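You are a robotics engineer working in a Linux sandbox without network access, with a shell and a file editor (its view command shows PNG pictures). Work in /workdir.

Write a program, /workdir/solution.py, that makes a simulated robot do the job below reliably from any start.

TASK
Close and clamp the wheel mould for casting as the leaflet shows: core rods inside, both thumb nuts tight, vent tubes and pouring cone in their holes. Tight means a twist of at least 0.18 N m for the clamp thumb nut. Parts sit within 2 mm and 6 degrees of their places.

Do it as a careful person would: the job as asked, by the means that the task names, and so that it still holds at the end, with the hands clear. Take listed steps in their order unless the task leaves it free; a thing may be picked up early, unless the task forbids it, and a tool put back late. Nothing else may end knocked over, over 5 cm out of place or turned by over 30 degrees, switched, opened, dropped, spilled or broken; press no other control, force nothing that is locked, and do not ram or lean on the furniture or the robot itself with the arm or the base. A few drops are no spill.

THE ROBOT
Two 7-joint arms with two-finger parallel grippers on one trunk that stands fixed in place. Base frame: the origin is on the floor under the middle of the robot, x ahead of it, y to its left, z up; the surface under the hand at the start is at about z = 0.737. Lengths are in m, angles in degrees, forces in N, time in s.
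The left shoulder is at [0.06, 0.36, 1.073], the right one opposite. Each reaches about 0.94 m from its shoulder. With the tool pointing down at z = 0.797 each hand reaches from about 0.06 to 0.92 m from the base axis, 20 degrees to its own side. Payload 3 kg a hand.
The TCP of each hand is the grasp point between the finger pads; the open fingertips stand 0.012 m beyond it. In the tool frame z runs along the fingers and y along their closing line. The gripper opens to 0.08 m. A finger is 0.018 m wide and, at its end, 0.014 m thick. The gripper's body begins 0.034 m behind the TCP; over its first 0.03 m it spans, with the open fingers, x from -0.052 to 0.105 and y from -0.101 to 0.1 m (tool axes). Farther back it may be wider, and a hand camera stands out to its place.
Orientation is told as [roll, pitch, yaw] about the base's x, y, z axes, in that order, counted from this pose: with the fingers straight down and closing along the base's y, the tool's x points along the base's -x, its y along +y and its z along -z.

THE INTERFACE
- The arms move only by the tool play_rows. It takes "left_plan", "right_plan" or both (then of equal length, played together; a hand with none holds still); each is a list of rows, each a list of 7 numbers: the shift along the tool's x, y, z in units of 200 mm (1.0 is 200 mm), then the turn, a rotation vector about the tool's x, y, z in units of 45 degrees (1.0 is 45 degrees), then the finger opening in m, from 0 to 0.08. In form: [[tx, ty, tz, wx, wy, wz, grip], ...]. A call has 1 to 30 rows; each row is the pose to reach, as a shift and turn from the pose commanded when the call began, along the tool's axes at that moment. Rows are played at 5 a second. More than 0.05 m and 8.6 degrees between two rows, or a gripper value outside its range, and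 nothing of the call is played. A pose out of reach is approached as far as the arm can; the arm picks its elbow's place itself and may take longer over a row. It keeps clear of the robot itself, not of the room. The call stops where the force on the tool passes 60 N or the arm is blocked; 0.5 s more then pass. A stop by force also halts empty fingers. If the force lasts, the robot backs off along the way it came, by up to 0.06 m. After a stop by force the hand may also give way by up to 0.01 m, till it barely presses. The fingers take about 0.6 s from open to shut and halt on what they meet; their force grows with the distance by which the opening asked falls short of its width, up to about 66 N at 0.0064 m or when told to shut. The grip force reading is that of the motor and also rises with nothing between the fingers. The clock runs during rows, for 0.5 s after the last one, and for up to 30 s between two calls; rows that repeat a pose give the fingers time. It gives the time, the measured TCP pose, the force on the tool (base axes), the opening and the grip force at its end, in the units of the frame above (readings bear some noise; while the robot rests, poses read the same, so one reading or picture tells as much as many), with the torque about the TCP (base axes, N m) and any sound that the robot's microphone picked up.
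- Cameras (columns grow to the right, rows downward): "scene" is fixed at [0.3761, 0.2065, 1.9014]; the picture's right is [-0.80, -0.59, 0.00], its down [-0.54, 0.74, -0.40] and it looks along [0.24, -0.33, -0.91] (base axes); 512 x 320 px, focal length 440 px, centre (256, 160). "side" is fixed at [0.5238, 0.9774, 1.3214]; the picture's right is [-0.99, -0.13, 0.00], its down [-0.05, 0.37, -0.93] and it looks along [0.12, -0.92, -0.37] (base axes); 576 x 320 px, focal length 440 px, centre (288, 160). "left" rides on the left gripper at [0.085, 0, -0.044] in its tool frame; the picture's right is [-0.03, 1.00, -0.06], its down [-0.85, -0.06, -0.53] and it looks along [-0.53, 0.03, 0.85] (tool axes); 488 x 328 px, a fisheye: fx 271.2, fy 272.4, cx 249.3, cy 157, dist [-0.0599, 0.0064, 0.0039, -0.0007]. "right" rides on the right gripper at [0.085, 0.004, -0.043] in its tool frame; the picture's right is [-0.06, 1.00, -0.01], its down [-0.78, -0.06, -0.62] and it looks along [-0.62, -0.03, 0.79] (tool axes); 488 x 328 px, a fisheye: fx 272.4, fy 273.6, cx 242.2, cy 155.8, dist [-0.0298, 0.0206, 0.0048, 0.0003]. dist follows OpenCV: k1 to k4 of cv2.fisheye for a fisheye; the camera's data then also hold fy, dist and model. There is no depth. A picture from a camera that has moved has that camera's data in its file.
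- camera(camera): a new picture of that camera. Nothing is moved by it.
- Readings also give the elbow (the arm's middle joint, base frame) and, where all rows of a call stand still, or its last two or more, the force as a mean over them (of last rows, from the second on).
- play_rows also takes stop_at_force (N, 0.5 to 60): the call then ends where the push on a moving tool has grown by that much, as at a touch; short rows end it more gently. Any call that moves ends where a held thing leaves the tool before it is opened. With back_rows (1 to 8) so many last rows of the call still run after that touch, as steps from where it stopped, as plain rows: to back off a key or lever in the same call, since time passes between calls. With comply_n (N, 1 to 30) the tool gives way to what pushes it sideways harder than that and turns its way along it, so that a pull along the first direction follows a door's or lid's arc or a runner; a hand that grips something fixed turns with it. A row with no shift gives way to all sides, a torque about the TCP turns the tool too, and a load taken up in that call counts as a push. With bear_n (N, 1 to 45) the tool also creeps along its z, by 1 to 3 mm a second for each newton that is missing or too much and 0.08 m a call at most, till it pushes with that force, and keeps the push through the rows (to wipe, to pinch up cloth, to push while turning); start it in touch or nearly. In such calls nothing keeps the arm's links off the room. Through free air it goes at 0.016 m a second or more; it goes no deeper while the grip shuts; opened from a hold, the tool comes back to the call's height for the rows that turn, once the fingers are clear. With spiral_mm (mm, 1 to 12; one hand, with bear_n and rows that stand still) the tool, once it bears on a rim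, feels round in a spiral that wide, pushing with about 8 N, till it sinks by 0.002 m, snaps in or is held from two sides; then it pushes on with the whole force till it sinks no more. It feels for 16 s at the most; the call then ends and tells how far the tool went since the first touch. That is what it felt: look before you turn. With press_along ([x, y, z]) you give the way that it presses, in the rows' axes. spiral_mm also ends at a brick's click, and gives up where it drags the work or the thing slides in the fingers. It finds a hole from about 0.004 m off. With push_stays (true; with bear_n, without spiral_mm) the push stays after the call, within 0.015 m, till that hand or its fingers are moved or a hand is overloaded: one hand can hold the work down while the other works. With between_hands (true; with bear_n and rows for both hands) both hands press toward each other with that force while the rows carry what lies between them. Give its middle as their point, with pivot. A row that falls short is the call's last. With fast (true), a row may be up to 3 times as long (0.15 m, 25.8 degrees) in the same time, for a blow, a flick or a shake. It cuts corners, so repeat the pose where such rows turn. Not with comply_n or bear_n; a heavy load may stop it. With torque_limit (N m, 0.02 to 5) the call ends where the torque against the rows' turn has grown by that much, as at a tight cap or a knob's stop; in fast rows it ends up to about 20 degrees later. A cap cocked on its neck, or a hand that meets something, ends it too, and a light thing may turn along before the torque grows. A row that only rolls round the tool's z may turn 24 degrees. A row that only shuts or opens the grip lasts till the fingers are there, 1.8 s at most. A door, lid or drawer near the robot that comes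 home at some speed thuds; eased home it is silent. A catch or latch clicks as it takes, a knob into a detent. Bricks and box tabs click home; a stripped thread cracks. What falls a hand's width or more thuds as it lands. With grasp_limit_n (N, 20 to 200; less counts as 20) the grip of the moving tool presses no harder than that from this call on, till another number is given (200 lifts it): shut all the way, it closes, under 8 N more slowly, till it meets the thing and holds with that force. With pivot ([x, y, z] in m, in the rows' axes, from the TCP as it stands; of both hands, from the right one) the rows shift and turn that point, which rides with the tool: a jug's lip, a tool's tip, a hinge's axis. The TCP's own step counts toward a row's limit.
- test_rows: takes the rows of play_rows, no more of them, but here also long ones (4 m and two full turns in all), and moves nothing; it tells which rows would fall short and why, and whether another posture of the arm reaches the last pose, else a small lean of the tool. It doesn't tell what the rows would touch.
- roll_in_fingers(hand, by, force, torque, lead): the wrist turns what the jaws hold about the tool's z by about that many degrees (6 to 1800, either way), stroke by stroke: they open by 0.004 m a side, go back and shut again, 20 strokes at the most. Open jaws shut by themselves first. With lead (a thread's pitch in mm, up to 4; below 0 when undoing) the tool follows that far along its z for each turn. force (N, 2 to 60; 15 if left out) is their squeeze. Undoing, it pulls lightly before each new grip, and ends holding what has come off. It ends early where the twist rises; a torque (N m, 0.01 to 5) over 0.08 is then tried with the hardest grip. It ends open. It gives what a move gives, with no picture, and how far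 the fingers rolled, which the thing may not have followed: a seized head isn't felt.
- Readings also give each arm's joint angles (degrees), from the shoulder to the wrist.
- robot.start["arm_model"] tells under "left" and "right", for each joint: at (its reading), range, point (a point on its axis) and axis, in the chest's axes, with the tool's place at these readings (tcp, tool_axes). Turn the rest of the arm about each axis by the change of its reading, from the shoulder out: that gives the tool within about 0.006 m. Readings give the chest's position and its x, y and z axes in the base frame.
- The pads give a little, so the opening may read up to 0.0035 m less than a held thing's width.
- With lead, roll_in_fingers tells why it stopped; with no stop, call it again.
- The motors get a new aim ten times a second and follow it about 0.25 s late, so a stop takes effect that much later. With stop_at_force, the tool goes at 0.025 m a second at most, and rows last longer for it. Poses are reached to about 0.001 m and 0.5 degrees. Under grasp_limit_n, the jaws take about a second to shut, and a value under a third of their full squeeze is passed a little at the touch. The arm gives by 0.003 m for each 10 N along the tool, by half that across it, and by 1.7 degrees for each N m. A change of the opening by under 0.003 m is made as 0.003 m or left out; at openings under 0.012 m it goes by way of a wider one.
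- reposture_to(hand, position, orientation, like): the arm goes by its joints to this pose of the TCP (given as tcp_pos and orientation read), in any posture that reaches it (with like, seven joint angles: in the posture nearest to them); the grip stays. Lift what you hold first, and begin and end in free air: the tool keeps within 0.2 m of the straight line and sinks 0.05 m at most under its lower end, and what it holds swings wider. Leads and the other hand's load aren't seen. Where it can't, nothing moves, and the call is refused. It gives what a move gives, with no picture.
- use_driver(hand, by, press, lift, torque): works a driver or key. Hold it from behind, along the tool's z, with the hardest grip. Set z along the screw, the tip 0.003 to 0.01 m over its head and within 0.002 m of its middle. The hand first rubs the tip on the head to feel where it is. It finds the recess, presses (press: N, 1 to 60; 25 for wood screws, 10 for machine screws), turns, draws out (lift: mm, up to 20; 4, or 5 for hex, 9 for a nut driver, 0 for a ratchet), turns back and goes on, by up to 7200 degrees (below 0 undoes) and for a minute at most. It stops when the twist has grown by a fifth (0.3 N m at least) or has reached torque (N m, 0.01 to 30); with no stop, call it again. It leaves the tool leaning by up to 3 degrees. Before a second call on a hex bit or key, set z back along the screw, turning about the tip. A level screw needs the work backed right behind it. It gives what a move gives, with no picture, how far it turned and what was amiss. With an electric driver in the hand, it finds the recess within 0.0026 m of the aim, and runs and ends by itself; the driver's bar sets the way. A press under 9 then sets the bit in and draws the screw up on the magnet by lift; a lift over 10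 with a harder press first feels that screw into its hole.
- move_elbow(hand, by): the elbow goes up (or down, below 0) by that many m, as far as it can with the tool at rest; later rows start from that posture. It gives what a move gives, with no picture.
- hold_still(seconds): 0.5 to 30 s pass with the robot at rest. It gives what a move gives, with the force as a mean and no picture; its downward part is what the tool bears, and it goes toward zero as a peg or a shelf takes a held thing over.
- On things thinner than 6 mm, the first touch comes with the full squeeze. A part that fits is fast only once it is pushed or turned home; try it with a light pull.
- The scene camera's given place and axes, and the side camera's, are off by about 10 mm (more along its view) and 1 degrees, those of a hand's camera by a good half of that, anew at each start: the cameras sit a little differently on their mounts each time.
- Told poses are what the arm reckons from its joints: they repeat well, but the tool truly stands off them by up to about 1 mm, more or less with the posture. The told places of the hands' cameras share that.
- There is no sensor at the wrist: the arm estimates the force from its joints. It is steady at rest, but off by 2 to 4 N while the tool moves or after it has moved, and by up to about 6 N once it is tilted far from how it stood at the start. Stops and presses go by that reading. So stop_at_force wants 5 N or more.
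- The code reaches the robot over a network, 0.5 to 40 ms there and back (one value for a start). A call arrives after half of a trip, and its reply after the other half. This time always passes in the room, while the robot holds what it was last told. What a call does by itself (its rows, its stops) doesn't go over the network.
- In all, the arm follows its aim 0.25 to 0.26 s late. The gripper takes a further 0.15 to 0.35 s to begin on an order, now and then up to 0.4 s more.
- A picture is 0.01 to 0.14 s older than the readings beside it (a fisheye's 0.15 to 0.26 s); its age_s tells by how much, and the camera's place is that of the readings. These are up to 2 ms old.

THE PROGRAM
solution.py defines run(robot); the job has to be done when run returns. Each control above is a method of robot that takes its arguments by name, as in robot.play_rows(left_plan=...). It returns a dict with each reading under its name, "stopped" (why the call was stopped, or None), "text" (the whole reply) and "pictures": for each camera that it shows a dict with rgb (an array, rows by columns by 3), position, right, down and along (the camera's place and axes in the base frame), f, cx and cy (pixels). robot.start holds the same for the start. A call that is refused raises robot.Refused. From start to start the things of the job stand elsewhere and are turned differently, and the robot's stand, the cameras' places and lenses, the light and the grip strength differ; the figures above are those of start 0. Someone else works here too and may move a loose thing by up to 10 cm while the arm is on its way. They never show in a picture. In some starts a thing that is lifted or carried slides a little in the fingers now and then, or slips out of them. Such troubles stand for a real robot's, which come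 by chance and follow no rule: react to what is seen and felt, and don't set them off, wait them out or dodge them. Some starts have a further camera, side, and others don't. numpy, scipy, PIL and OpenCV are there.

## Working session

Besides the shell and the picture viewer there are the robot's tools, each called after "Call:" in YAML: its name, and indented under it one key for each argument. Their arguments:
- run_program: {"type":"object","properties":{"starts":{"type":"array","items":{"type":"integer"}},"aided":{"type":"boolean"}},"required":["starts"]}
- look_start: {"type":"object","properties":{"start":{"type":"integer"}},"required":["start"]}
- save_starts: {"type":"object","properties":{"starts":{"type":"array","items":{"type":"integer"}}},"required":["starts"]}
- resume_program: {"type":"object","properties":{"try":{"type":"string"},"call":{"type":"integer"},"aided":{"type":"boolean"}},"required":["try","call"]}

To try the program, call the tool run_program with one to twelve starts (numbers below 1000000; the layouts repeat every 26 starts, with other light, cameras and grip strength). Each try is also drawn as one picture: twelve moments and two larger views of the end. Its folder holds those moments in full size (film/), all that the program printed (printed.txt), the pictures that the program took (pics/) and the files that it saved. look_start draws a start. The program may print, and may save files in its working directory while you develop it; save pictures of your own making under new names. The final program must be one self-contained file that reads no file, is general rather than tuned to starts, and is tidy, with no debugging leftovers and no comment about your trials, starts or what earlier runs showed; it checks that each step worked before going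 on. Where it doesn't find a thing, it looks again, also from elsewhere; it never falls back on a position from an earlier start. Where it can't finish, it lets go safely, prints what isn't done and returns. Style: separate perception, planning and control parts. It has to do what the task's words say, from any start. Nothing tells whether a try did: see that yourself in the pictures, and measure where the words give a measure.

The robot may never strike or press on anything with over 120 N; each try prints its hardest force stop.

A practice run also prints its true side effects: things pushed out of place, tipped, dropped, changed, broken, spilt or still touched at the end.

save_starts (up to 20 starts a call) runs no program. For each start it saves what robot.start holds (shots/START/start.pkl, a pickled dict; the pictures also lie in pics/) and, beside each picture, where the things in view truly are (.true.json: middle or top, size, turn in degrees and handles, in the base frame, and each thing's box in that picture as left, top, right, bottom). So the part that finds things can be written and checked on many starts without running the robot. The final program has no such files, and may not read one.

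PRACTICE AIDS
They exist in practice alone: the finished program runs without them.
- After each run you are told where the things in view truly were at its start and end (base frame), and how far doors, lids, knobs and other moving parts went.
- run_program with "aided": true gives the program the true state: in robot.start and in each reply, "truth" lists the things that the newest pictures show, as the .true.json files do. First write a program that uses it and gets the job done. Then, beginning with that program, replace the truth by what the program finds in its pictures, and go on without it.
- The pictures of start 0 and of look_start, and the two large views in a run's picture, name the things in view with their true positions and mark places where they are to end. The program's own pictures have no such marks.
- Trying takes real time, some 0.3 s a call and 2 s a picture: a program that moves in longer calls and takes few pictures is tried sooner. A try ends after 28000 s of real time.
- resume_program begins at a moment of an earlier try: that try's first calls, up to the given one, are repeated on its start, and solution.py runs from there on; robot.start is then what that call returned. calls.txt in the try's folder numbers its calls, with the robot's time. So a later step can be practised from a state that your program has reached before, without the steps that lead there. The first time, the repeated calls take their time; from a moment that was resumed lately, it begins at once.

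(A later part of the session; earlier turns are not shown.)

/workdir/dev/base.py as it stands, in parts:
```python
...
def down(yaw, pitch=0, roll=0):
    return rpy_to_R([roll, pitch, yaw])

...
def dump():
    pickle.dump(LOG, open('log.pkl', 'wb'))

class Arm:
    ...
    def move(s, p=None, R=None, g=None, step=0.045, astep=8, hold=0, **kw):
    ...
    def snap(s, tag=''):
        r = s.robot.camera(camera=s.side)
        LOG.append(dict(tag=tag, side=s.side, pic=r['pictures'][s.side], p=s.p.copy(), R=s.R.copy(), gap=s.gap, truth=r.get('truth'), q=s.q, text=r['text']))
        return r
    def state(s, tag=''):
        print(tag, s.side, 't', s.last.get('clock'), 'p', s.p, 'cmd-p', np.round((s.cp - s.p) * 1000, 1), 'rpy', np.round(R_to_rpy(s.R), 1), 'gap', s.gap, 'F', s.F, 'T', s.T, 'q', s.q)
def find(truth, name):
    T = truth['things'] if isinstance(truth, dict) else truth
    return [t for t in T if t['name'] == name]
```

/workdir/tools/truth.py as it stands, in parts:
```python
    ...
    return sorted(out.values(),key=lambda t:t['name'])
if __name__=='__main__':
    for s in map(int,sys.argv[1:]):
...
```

```bash
cd /workdir && grep -v "^.* t [0-9.]* p" runs/005_start24/printed.txt | cut -c1-700; cat > tools/mont.py <<'E'
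import sys,pickle,cv2,numpy as np
def mont(ims,cols,fx=1,out='/workdir/view/m.png',labels=None):
    h=max(i.shape[0] for i in ims); w=max(i.shape[1] for i in ims)
    o=[]
    for k,i in enumerate(ims):
        if i.ndim==2: i=cv2.cvtColor(i,cv2.COLOR_GRAY2RGB)
        i=cv2.copyMakeBorder(np.ascontiguousarray(i),0,h-i.shape[0],0,w-i.shape[1],0)
        if fx!=1: i=cv2.resize(i,None,fx=fx,fy=fx,interpolation=cv2.INTER_CUBIC if fx>1 else cv2.INTER_AREA)
        if labels: cv2.putText(i,str(labels[k]),(4,14),0,0.45,(255,255,0),1)
        o.append(i)
    while len(o)%cols: o.append(o[0]*0)
    cv2.imwrite(out,np.vstack([np.hstack(o[i:i+cols]) for i in range(0,len(o),cols)])[:,:,::-1])
if __name__=='__main__':
    L=pickle.load(open(sys.argv[1]+'/log.pkl','rb'))
    idx=eval(sys.argv[2]); cols=int(sys.argv[3]); fx=float(sys.argv[4])
    crop=eval(sys.argv[5]) if len(sys.argv)>5 else (0,328,0,488)
    mont([L[i]['pic']['rgb'][::-1,::-1][crop[0]:crop[1],crop[2]:crop[3]] for i in idx],cols,fx,labels=[f"{i} {L[i]['tag']}" for i in idx])
E
python3 tools/mont.py runs/005_start24 "[2,0,5,3,8,6]" 2 1.8
```

```text
SHORT ['clock: 6.8', 'right hand out of reach, approached as far as the arm can: row 1 (row 1: the arm is stretched; short by 0.022 m and 0.0 degrees)', "right joints allow a turn about the tool's z of: [90.0, -240.0]"]
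SHORT ['clock: 12.5', 'right hand out of reach, approached as far as the arm can: row 3 (row 3: the arm is stretched; short by 0.006 m and 0.0 degrees)', "right joints allow a turn about the tool's z of: [80.0, -250.0]"]
dict_keys(['stopped', 'text', 'taken', 'truth', 'pictures']) taken
{'stopped': None, 'text': 'right hand would fall short: row 1, 2 (row 1: the arm is stretched; short by 0.153 m and 0.0 degrees; no clear posture reaches the last pose from here)', 'right hand would fall short': 'row 1, 2 (row 1: the arm is stretched; short by 0.153 m and 0.0 degrees; no clear posture reaches the last pose from here)', 'truth': [{'name': 'pink mould half', 'centre': [0.581, -0.182, 0.756], 'size': [0.1, 0.054, 0.022], 'yaw': -61.0, 'tilt': 0, 'foot_top_z': [0.745, 0.767]}, {'name': 'blue mould half', 'centre': [0.547, 0.163, 0.754], 'size': [0.1, 0.054, 0.018], 'yaw': 148.0, 'tilt': 0, 'foot_top_z': [0.745, 0.763]}, {'name': 'pressure plate', 'centre': [0.693, -0.03, 0.749],
{'stopped': None, 'text': 'right hand would fall short: row 2 (row 2: joint 7 at its end (1 is at the shoulder); short by 0.0 m and 71.0 degrees; another posture of the arm reaches the last pose)', 'right hand would fall short': 'row 2 (row 2: joint 7 at its end (1 is at the shoulder); short by 0.0 m and 71.0 degrees; another posture of the arm reaches the last pose)', 'truth': [{'name': 'pink mould half', 'centre': [0.581, -0.182, 0.756], 'size': [0.1, 0.054, 0.022], 'yaw': -61.0, 'tilt': 0, 'foot_top_z': [0.745, 0.767]}, {'name': 'blue mould half', 'centre': [0.547, 0.163, 0.754], 'size': [0.1, 0.054, 0.018], 'yaw': 148.0, 'tilt': 0, 'foot_top_z': [0.745, 0.763]}, {'name': 'pressure plate'
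{'stopped': None, 'text': 'every row is in reach', 'every row is in reach': '', 'truth': [{'name': 'pink mould half', 'centre': [0.581, -0.182, 0.756], 'size': [0.1, 0.054, 0.022], 'yaw': -61.0, 'tilt': 0, 'foot_top_z': [0.745, 0.767]}, {'name': 'blue mould half', 'centre': [0.547, 0.163, 0.754], 'size': [0.1, 0.054, 0.018], 'yaw': 148.0, 'tilt': 0, 'foot_top_z': [0.745, 0.763]}, {'name': 'pressure plate', 'centre': [0.693, -0.03, 0.749], 'size': [0.156, 0.048, 0.008], 'yaw': 78.0, 'tilt': 0, 'foot_top_z': [0.745, 0.753]}, {'name': 'brass core rod', 'centre': [0.68, 0.227, 0.76], 'size': [0.006, 0.006, 0.03], 'yaw': 94.0, 'tilt': 0, 'foot_top_z': [0.745, 0.775]}, {'name': 'vent tube', 'centr
```

View /workdir/view/m.png

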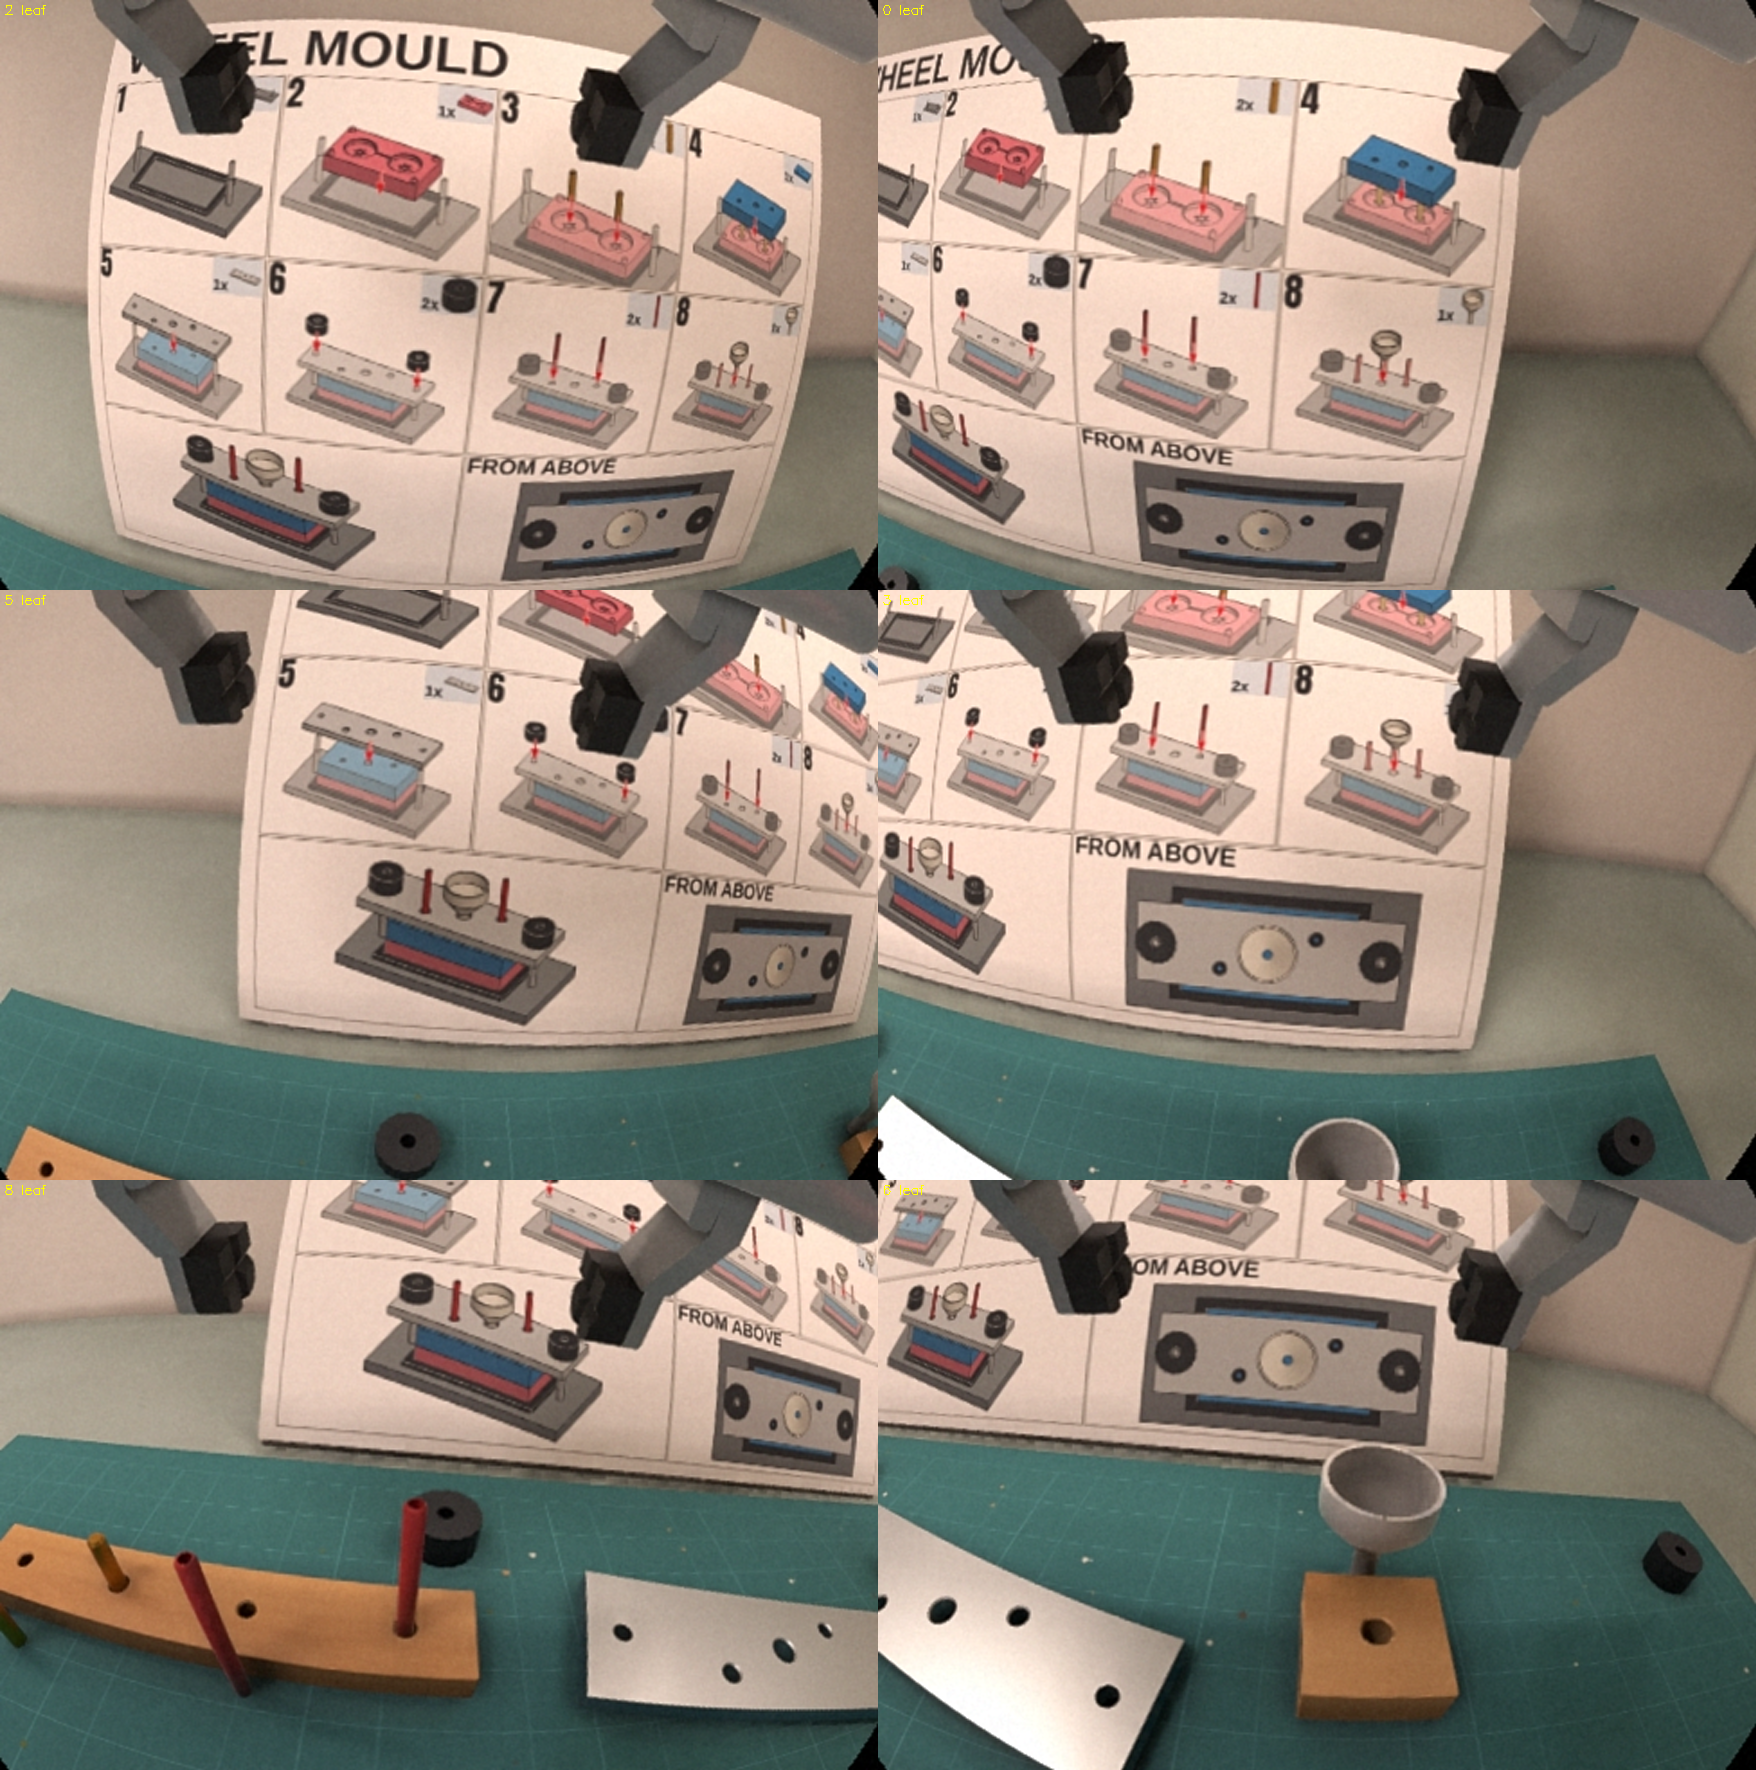

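```bash
cd /workdir && python3 tools/mont.py runs/005_start24 "[11,13,15,17,19,21,23,25]" 2 1.6
```

```text
(no output)
```

View /workdir/view/m.png

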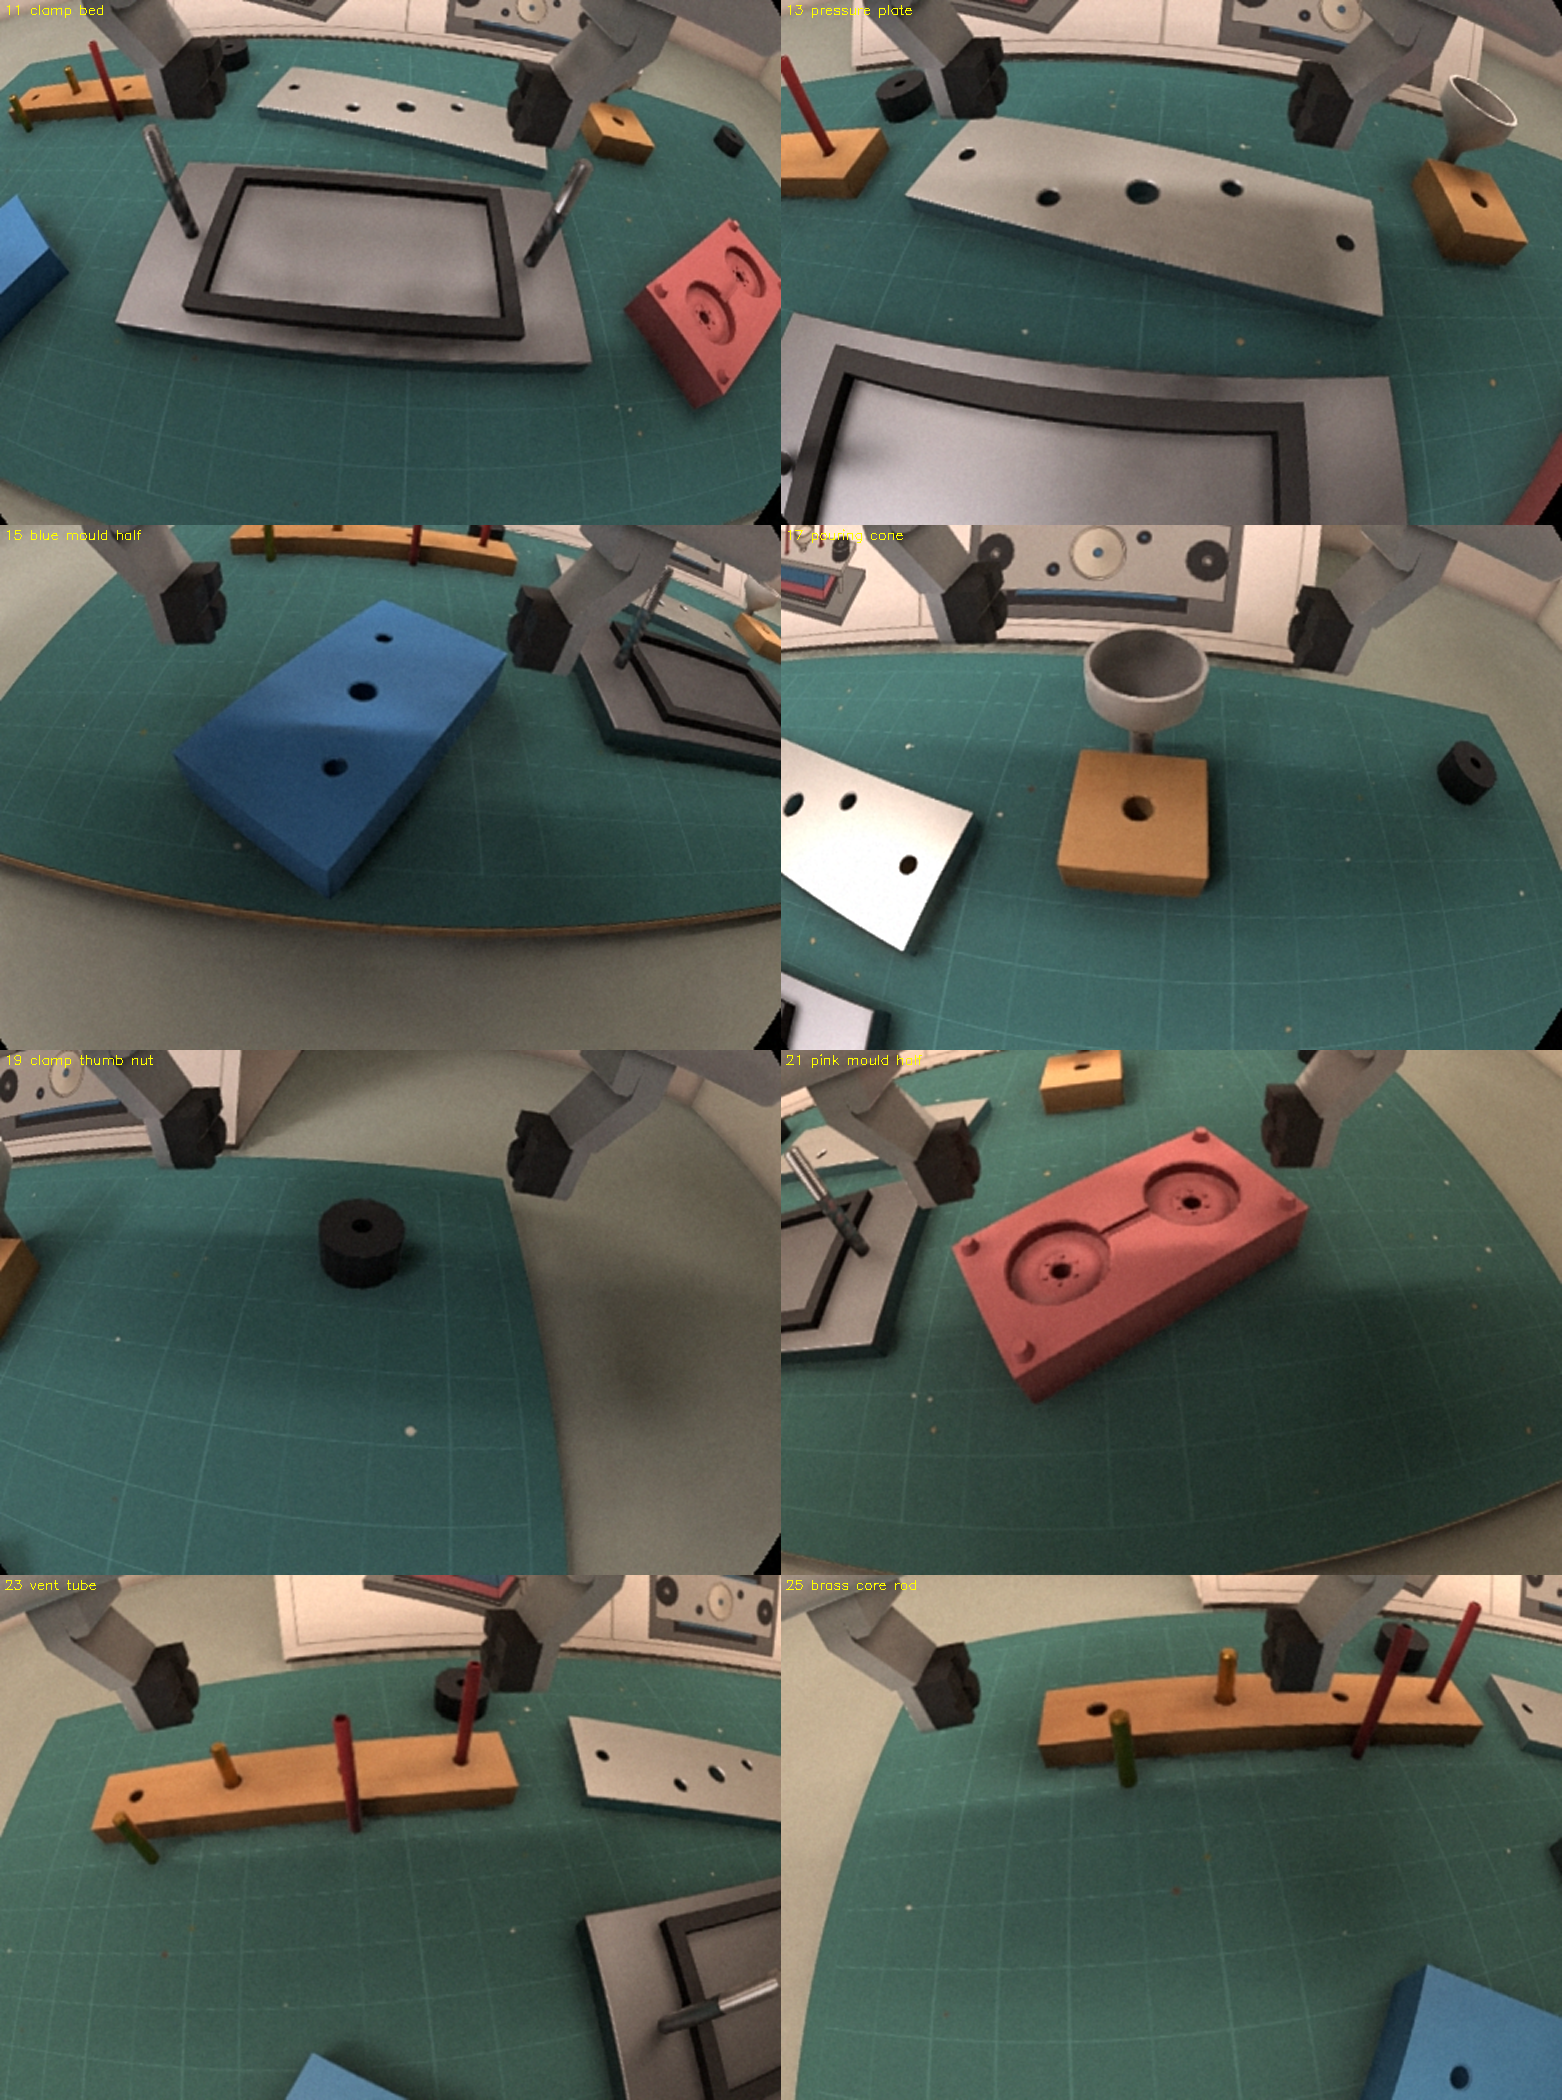

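```bash
cd /workdir && cat > dev/ex2.py <<'E'
def run(robot):
    L, Rr = Arm(robot, 'left'), Arm(robot, 'right')
    tr = robot.start['truth']
    bed = find(tr, 'clamp bed')[0]; c = np.array(bed['centre']); yaw = bed['yaw'] + 90
    B = Rot.from_euler('z', yaw, degrees=True).as_matrix()
    z0 = bed['foot_top_z'][0]; c[2] = z0
    L.move([0.42, 0.36, 1.0])
    def orbit(arm, name, p, views):
        for (dx, dy, h, yw, pt, rl) in views:
            q = np.array([p[0] + dx, p[1] + dy, z0 + h])
            if np.linalg.norm(q[:2] - arm.cp[:2]) > 0.08:
                arm.move([arm.cp[0], arm.cp[1], max(arm.cp[2], z0 + 0.1)])
                arm.move([q[0], q[1], max(q[2], z0 + 0.1)], down(yw, pt, rl))
            arm.move(q, down(yw, pt, rl), hold=2); arm.state(name); arm.snap(name)
    P = lambda n, i=0: find(tr, n)[i]['centre']
    orbit(Rr, 'bed', c, [(0.03, 0, 0.16, 0, 0, 0), (0.04, 0, 0.085, 0, 0, 0), (0.0, 0.03, 0.085, 80, 0, 0), (-0.03, 0.0, 0.085, 170, 0, 0), (0.0, -0.03, 0.085, -70, 0, 0), (0.06, 0, 0.085, 0, 25, 0), (0.0, 0, 0.10, 0, -20, 0), (0.03, 0, 0.11, 0, 0, 20)])
    orbit(Rr, 'pink', P('pink mould half'), [(0.02, 0, 0.05, 0, 0, 0), (0.06, 0.0, 0.05, 0, 30, 0), (0, 0.02, 0.06, 90, 0, 0), (-0.02, 0, 0.05, 170, 0, 0), (0, -0.02, 0.06, -70, 0, 0)])
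    orbit(Rr, 'plate', P('pressure plate'), [(0.02, 0, 0.08, 0, 0, 0), (0.02, 0.0, 0.08, 0, 10, 0), (0, 0.02, 0.08, 90, 0, 0), (-0.02, 0, 0.08, 170, 0, 0), (0, -0.02, 0.08, -70, 0, 0)])
    orbit(Rr, 'cone', P('pouring cone'), [(0.02, 0, 0.07, 0, 0, 0), (0, 0.0, 0.07, 90, 0, 0), (0.06, 0, 0.03, 170, 0, 0), (0.06, -0.0, 0.08, 170, 0, 0), (0, -0.02, 0.08, -70, 0, 0)])
    orbit(Rr, 'nut', P('clamp thumb nut', 1), [(0.0, 0, 0.035, 0, 0, 0), (0, 0.0, 0.04, 90, 0, 0), (0, -0.02, 0.04, -70, 0, 0)])
    Rr.move([Rr.cp[0], Rr.cp[1], z0 + 0.12])
    Rr.move([0.45, -0.12, z0 + 0.15], down(90), hold=2)
    for g in (0.08, 0.05, 0.025, 0.0):
        Rr.move(g=g, hold=3); Rr.snap('fing')
    L.move([0.45, 0.2, z0 + 0.08], down(0))
    L.move([0.45, 0.06, z0 + 0.08], down(0), hold=2); Rr.snap('other'); L.state()
    L.move([0.45, 0.06, z0 + 0.08], down(-40), hold=2); Rr.snap('other'); L.state()
    L.move([0.45, 0.06, z0 + 0.08], down(-90))
    L.move([0.45, 0.03, z0 + 0.08], down(-90), hold=2); Rr.snap('other'); L.state()
    for g in (0.08, 0.05, 0.025, 0.0):
        L.move(g=g, hold=3); L.snap('fing')
    Rr.snap('other')
    dump()
E
cat dev/base.py dev/ex2.py > solution.py
```

```text
(no output)
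```

Call:
run_program:
  starts: [24]
  aided: true

```text
start 24: the program ran to its end; ended at 109 s after 106 calls; force stops 0; side effects: none; picture: runs/006_start24/film.png
truly, at the start (base frame, m): pink mould half middle [0.581, -0.182, 0.756], turned -61.0 degrees; blue mould half middle [0.547, 0.163, 0.754], turned 148.0 degrees; pressure plate middle [0.693, -0.03, 0.749], turned 78.0 degrees; brass core rod middle [0.68, 0.227, 0.76], turned 94.0 degrees; vent tube middle [0.685, 0.144, 0.773], turned 107.0 degrees; brass core rod middle [0.705, 0.191, 0.762], turned 153.0 degrees; vent tube middle [0.704, 0.101, 0.775], turned -67.0 degrees; pouring cone middle [0.731, -0.162, 0.768], turned -127.0 degrees; clamp thumb nut middle [0.751, 0.09, 0.752], turned 153.0 degrees; clamp thumb nut middle [0.737, -0.306, 0.752], turned 84.0 degrees; clamp bed middle [0.594, -0.013, 0.775], turned -90.0 degrees; teal project board middle [0.639, -0.013, 0.749], turned -90.0 degrees
truly, at the end (base frame, m): pink mould half middle [0.581, -0.182, 0.756], turned -61.0 degrees; blue mould half middle [0.627, 0.209, 0.754], turned 146.0 degrees; pressure plate middle [0.693, -0.03, 0.749], turned 78.0 degrees; brass core rod middle [0.68, 0.227, 0.76], turned 94.0 degrees; vent tube middle [0.685, 0.144, 0.773], turned 107.0 degrees; brass core rod middle [0.705, 0.191, 0.762], turned 153.0 degrees; vent tube middle [0.704, 0.101, 0.775], turned -67.0 degrees; pouring cone middle [0.731, -0.162, 0.768], turned -127.0 degrees; clamp thumb nut middle [0.751, 0.09, 0.752], turned 153.0 degrees; clamp thumb nut middle [0.737, -0.306, 0.752], turned 84.0 degrees; clamp bed middle [0.594, -0.013, 0.775], turned -90.0 degrees; teal project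 board middle [0.639, -0.013, 0.749], turned -90.0 degrees; mould leaflet middle [0.928, -0.022, 0.869], turned -86.0 degrees
py [  0.3   0.3 170.2] gap 0.0799 F [0.4 1.6 0.2] T [-0.1   0.05 -0.2 ] q [-21.8, 82.3, 73.0, 65.0, -76.0, 78.1, -129.6]
SHORT ['clock: 70.2', 'right hand out of reach, approached as far as the arm can: row 12 (row 12: joint 7 at its end (1 is at the shoulder); short by 0.002 m and 4.0 degrees)', "right joints allow a turn about the tool's z of: [330.0, 0.0]", 'hardest press of base, trunk or arm so far: 59 N', 'stops so far: 4']
cone right t 70.2 p [ 0.7492 -0.176   0.8258] cmd-p [0. 0. 0.] rpy [   0.3   -0.2 -104.1] gap 0.0799 F [-0.2  1.8 -0.8] T [-0.23  0.07 -0.09] q [-33.0, 86.3, 81.1, 80.9, -85.2, 81.8, -208.6]
SHORT ['clock: 71.7', 'right hand out of reach, approached as far as the arm can: row 1 (row 1: joint 7 at its end (1 is at the shoulder); short by 0.009 m and 7.0 degrees)', "right joints allow a turn about the tool's z of: [330.0, 0.0]", 'hardest press of base, trunk or arm so far: 59 N', 'stops so far: 4']
SHORT ['clock: 72.4', 'right hand out of reach, approached as far as the arm can: row 1 (row 1: joint 7 at its end (1 is at the shoulder); short by 0.01 m and 7.0 degrees)', "right joints allow a turn about the tool's z of: [330.0, 0.0]", 'hardest press of base, trunk or arm so far: 59 N', 'stops so far: 4']
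nut right t 72.4 p [ 0.7493 -0.1761  0.8448] cmd-p [0. 0. 0.] rpy [   0.3   -0.2 -104.2] gap 0.0799 F [ 0.4  2.5 -1.5] T [-0.13 -0.01 -0.18] q [-33.2, 84.7, 81.8, 81.2, -83.8, 82.9, -208.5]
nut right t 79.3 p [ 0.7366 -0.3058  0.7851] cmd-p [ 0.4 -0.2 -0.1] rpy [ 0.1  0.1 90.2] gap 0.0799 F [-0.4  1.4  0.4] T [-0.15 -0.13 -0.12] q [-47.5, 83.3, 74.0, 89.6, -82.9, 74.3, -50.0]
nut right t 84.2 p [ 0.7367 -0.3258  0.785 ] cmd-p [ 0.3 -0.2  0. ] rpy [ -0.1  -0.2 -69.9] gap 0.0799 F [-0.6  1.3 -0.6] T [-0.06 -0.06 -0.15] q [-47.5, 77.5, 68.5, 90.2, -76.8, 69.1, 107.9]
STOPPED stopped in row 3 (right hand): the arm was blocked (forearm on something outside); the commanded pose is now the measured one
 left t 97.2 p [0.4495 0.0603 0.8253] cmd-p [ 0.5 -0.3 -0.3] rpy [ 0.1  0.1 -0. ] gap 0.0799 F [-0.1 -0.4  0.3] T [-0.08  0.14 -0.08] q [25.7, 17.7, 10.8, 138.7, -8.0, 24.3, 43.4]
 left t 99.1 p [0.4496 0.0607 0.8254] cmd-p [ 0.4 -0.7 -0.4] rpy [  0.1   0.1 -40.1] gap 0.0799 F [ 0.8  1.1 -0.4] T [-0.07  0.16 -0.31] q [18.1, 18.3, 17.7, 138.5, -13.5, 24.7, 7.2]
 left t 102.2 p [0.4495 0.0304 0.8254] cmd-p [ 0.5 -0.4 -0.4] rpy [  0.1   0.  -89.9] gap 0.0799 F [ 0.  -0.3  0.7] T [ 0.13  0.18 -0.16] q [11.7, 21.9, 26.2, 134.5, -21.3, 27.2, -34.5]
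```

```bash
cd /workdir; grep -v "^.* t [0-9.]* p" runs/006_start24/printed.txt | cut -c1-300; python3 tools/mont.py runs/006_start24 "[27,28,29,34,35,36,30,31,32]" 3 2.4 "(0,170,120,370)"
```

```text
SHORT ['clock: 20.1', 'right hand out of reach, approached as far as the arm can: row 1 (row 1: joint 7 at its end (1 is at the shoulder); short by 0.007 m and 7.0 degrees)', "right joints allow a turn about the tool's z of: [320.0, 0.0]"]
SHORT ['clock: 20.9', 'right hand out of reach, approached as far as the arm can: row 1 (row 1: joint 7 at its end (1 is at the shoulder); short by 0.003 m and 7.0 degrees)', "right joints allow a turn about the tool's z of: [320.0, 0.0]"]
SHORT ['clock: 21.7', 'right hand out of reach, approached as far as the arm can: row 1 (row 1: joint 7 at its end (1 is at the shoulder); short by 0.004 m and 7.0 degrees)', "right joints allow a turn about the tool's z of: [320.0, 0.0]"]
SHORT ['clock: 23.2', 'right hand out of reach, approached as far as the arm can: row 1 (row 1: joint 7 at its end (1 is at the shoulder); short by 0.014 m and 8.0 degrees)', "right joints allow a turn about the tool's z of: [330.0, 0.0]"]
SHORT ['clock: 23.9', 'right hand out of reach, approached as far as the arm can: row 1 (row 1: joint 7 at its end (1 is at the shoulder); short by 0.015 m and 8.0 degrees)', "right joints allow a turn about the tool's z of: [330.0, 0.0]"]
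SHORT ['clock: 25.4', 'right hand out of reach, approached as far as the arm can: row 1 (row 1: joint 7 at its end (1 is at the shoulder); short by 0.014 m and 8.0 degrees)', "right joints allow a turn about the tool's z of: [330.0, 0.0]"]
SHORT ['clock: 26.1', 'right hand out of reach, approached as far as the arm can: row 1 (row 1: joint 7 at its end (1 is at the shoulder); short by 0.014 m and 8.0 degrees)', "right joints allow a turn about the tool's z of: [330.0, 0.0]"]
SHORT ['clock: 27.6', 'right hand out of reach, approached as far as the arm can: row 1 (row 1: joint 7 at its end (1 is at the shoulder); short by 0.006 m and 8.0 degrees)', "right joints allow a turn about the tool's z of: [330.0, 0.0]"]
SHORT ['clock: 28.3', 'right hand out of reach, approached as far as the arm can: row 1 (row 1: joint 7 at its end (1 is at the shoulder); short by 0.006 m and 8.0 degrees)', "right joints allow a turn about the tool's z of: [330.0, 0.0]"]
STOPPED stopped in row 14 (right hand): the arm was blocked (forearm on something outside); the commanded pose is now the measured one
STOPPED stopped in row 3 (right hand): the arm was blocked (forearm on something outside); the commanded pose is now the measured one
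STOPPED stopped in row 7 (right hand): the arm was blocked (forearm on something outside); the commanded pose is now the measured one
STOPPED stopped in row 1 (right hand): the arm was blocked; the commanded pose is now the measured one
SHORT ['clock: 40.1', 'right hand out of reach, approached as far as the arm can: row 9 (row 9: joint 7 at its end (1 is at the shoulder); short by 0.013 m and 10.0 degrees)', "right joints allow a turn about the tool's z of: [320.0, 0.0]", 'hardest press of base, trunk or arm so far: 59 N', 'stops 
SHORT ['clock: 40.8', 'right hand out of reach, approached as far as the arm can: row 1 (row 1: joint 7 at its end (1 is at the shoulder); short by 0.011 m and 8.0 degrees)', "right joints allow a turn about the tool's z of: [320.0, 0.0]", 'hardest press of base, trunk or arm so far: 59 N', 'stops s
SHORT ['clock: 42.3', 'right hand out of reach, approached as far as the arm can: row 1 (row 1: joint 7 at its end (1 is at the shoulder); short by 0.011 m and 8.0 degrees)', "right joints allow a turn about the tool's z of: [330.0, 0.0]", 'hardest press of base, trunk or arm so far: 59 N', 'stops s
SHORT ['clock: 43.0', 'right hand out of reach, approached as far as the arm can: row 1 (row 1: joint 7 at its end (1 is at the shoulder); short by 0.011 m and 8.0 degrees)', "right joints allow a turn about the tool's z of: [330.0, 0.0]", 'hardest press of base, trunk or arm so far: 59 N', 'stops s
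SHORT ['clock: 44.5', 'right hand out of reach, approached as far as the arm can: row 1 (row 1: joint 7 at its end (1 is at the shoulder); short by 0.005 m and 8.0 degrees)', "right joints allow a turn about the tool's z of: [330.0, 0.0]", 'hardest press of base, trunk or arm so far: 59 N', 'stops s
SHORT ['clock: 45.3', 'right hand out of reach, approached as far as the arm can: row 1 (row 1: joint 7 at its end (1 is at the shoulder); short by 0.006 m and 8.0 degrees)', "right joints allow a turn about the tool's z of: [330.0, 0.0]", 'hardest press of base, trunk or arm so far: 59 N', 'stops s
SHORT ['clock: 55.0', 'right hand out of reach, approached as far as the arm can: row 1 (row 1: joint 7 at its end (1 is at the shoulder); short by 0.012 m and 8.0 degrees)', "right joints allow a turn about the tool's z of: [320.0, 0.0]", 'hardest press of base, trunk or arm so far: 59 N', 'stops s
SHORT ['clock: 55.7', 'right hand out of reach, approached as far as the arm can: row 1 (row 1: joint 7 at its end (1 is at the shoulder); short by 0.011 m and 8.0 degrees)', "right joints allow a turn about the tool's z of: [320.0, 0.0]", 'hardest press of base, trunk or arm so far: 59 N', 'stops s
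SHORT ['clock: 70.2', 'right hand out of reach, approached as far as the arm can: row 12 (row 12: joint 7 at its end (1 is at the shoulder); short by 0.002 m and 4.0 degrees)', "right joints allow a turn about the tool's z of: [330.0, 0.0]", 'hardest press of base, trunk or arm so far: 59 N', 'stops
SHORT ['clock: 71.7', 'right hand out of reach, approached as far as the arm can: row 1 (row 1: joint 7 at its end (1 is at the shoulder); short by 0.009 m and 7.0 degrees)', "right joints allow a turn about the tool's z of: [330.0, 0.0]", 'hardest press of base, trunk or arm so far: 59 N', 'stops s
SHORT ['clock: 72.4', 'right hand out of reach, approached as far as the arm can: row 1 (row 1: joint 7 at its end (1 is at the shoulder); short by 0.01 m and 7.0 degrees)', "right joints allow a turn about the tool's z of: [330.0, 0.0]", 'hardest press of base, trunk or arm so far: 59 N', 'stops so
STOPPED stopped in row 3 (right hand): the arm was blocked (forearm on something outside); the commanded pose is now the measured one
```

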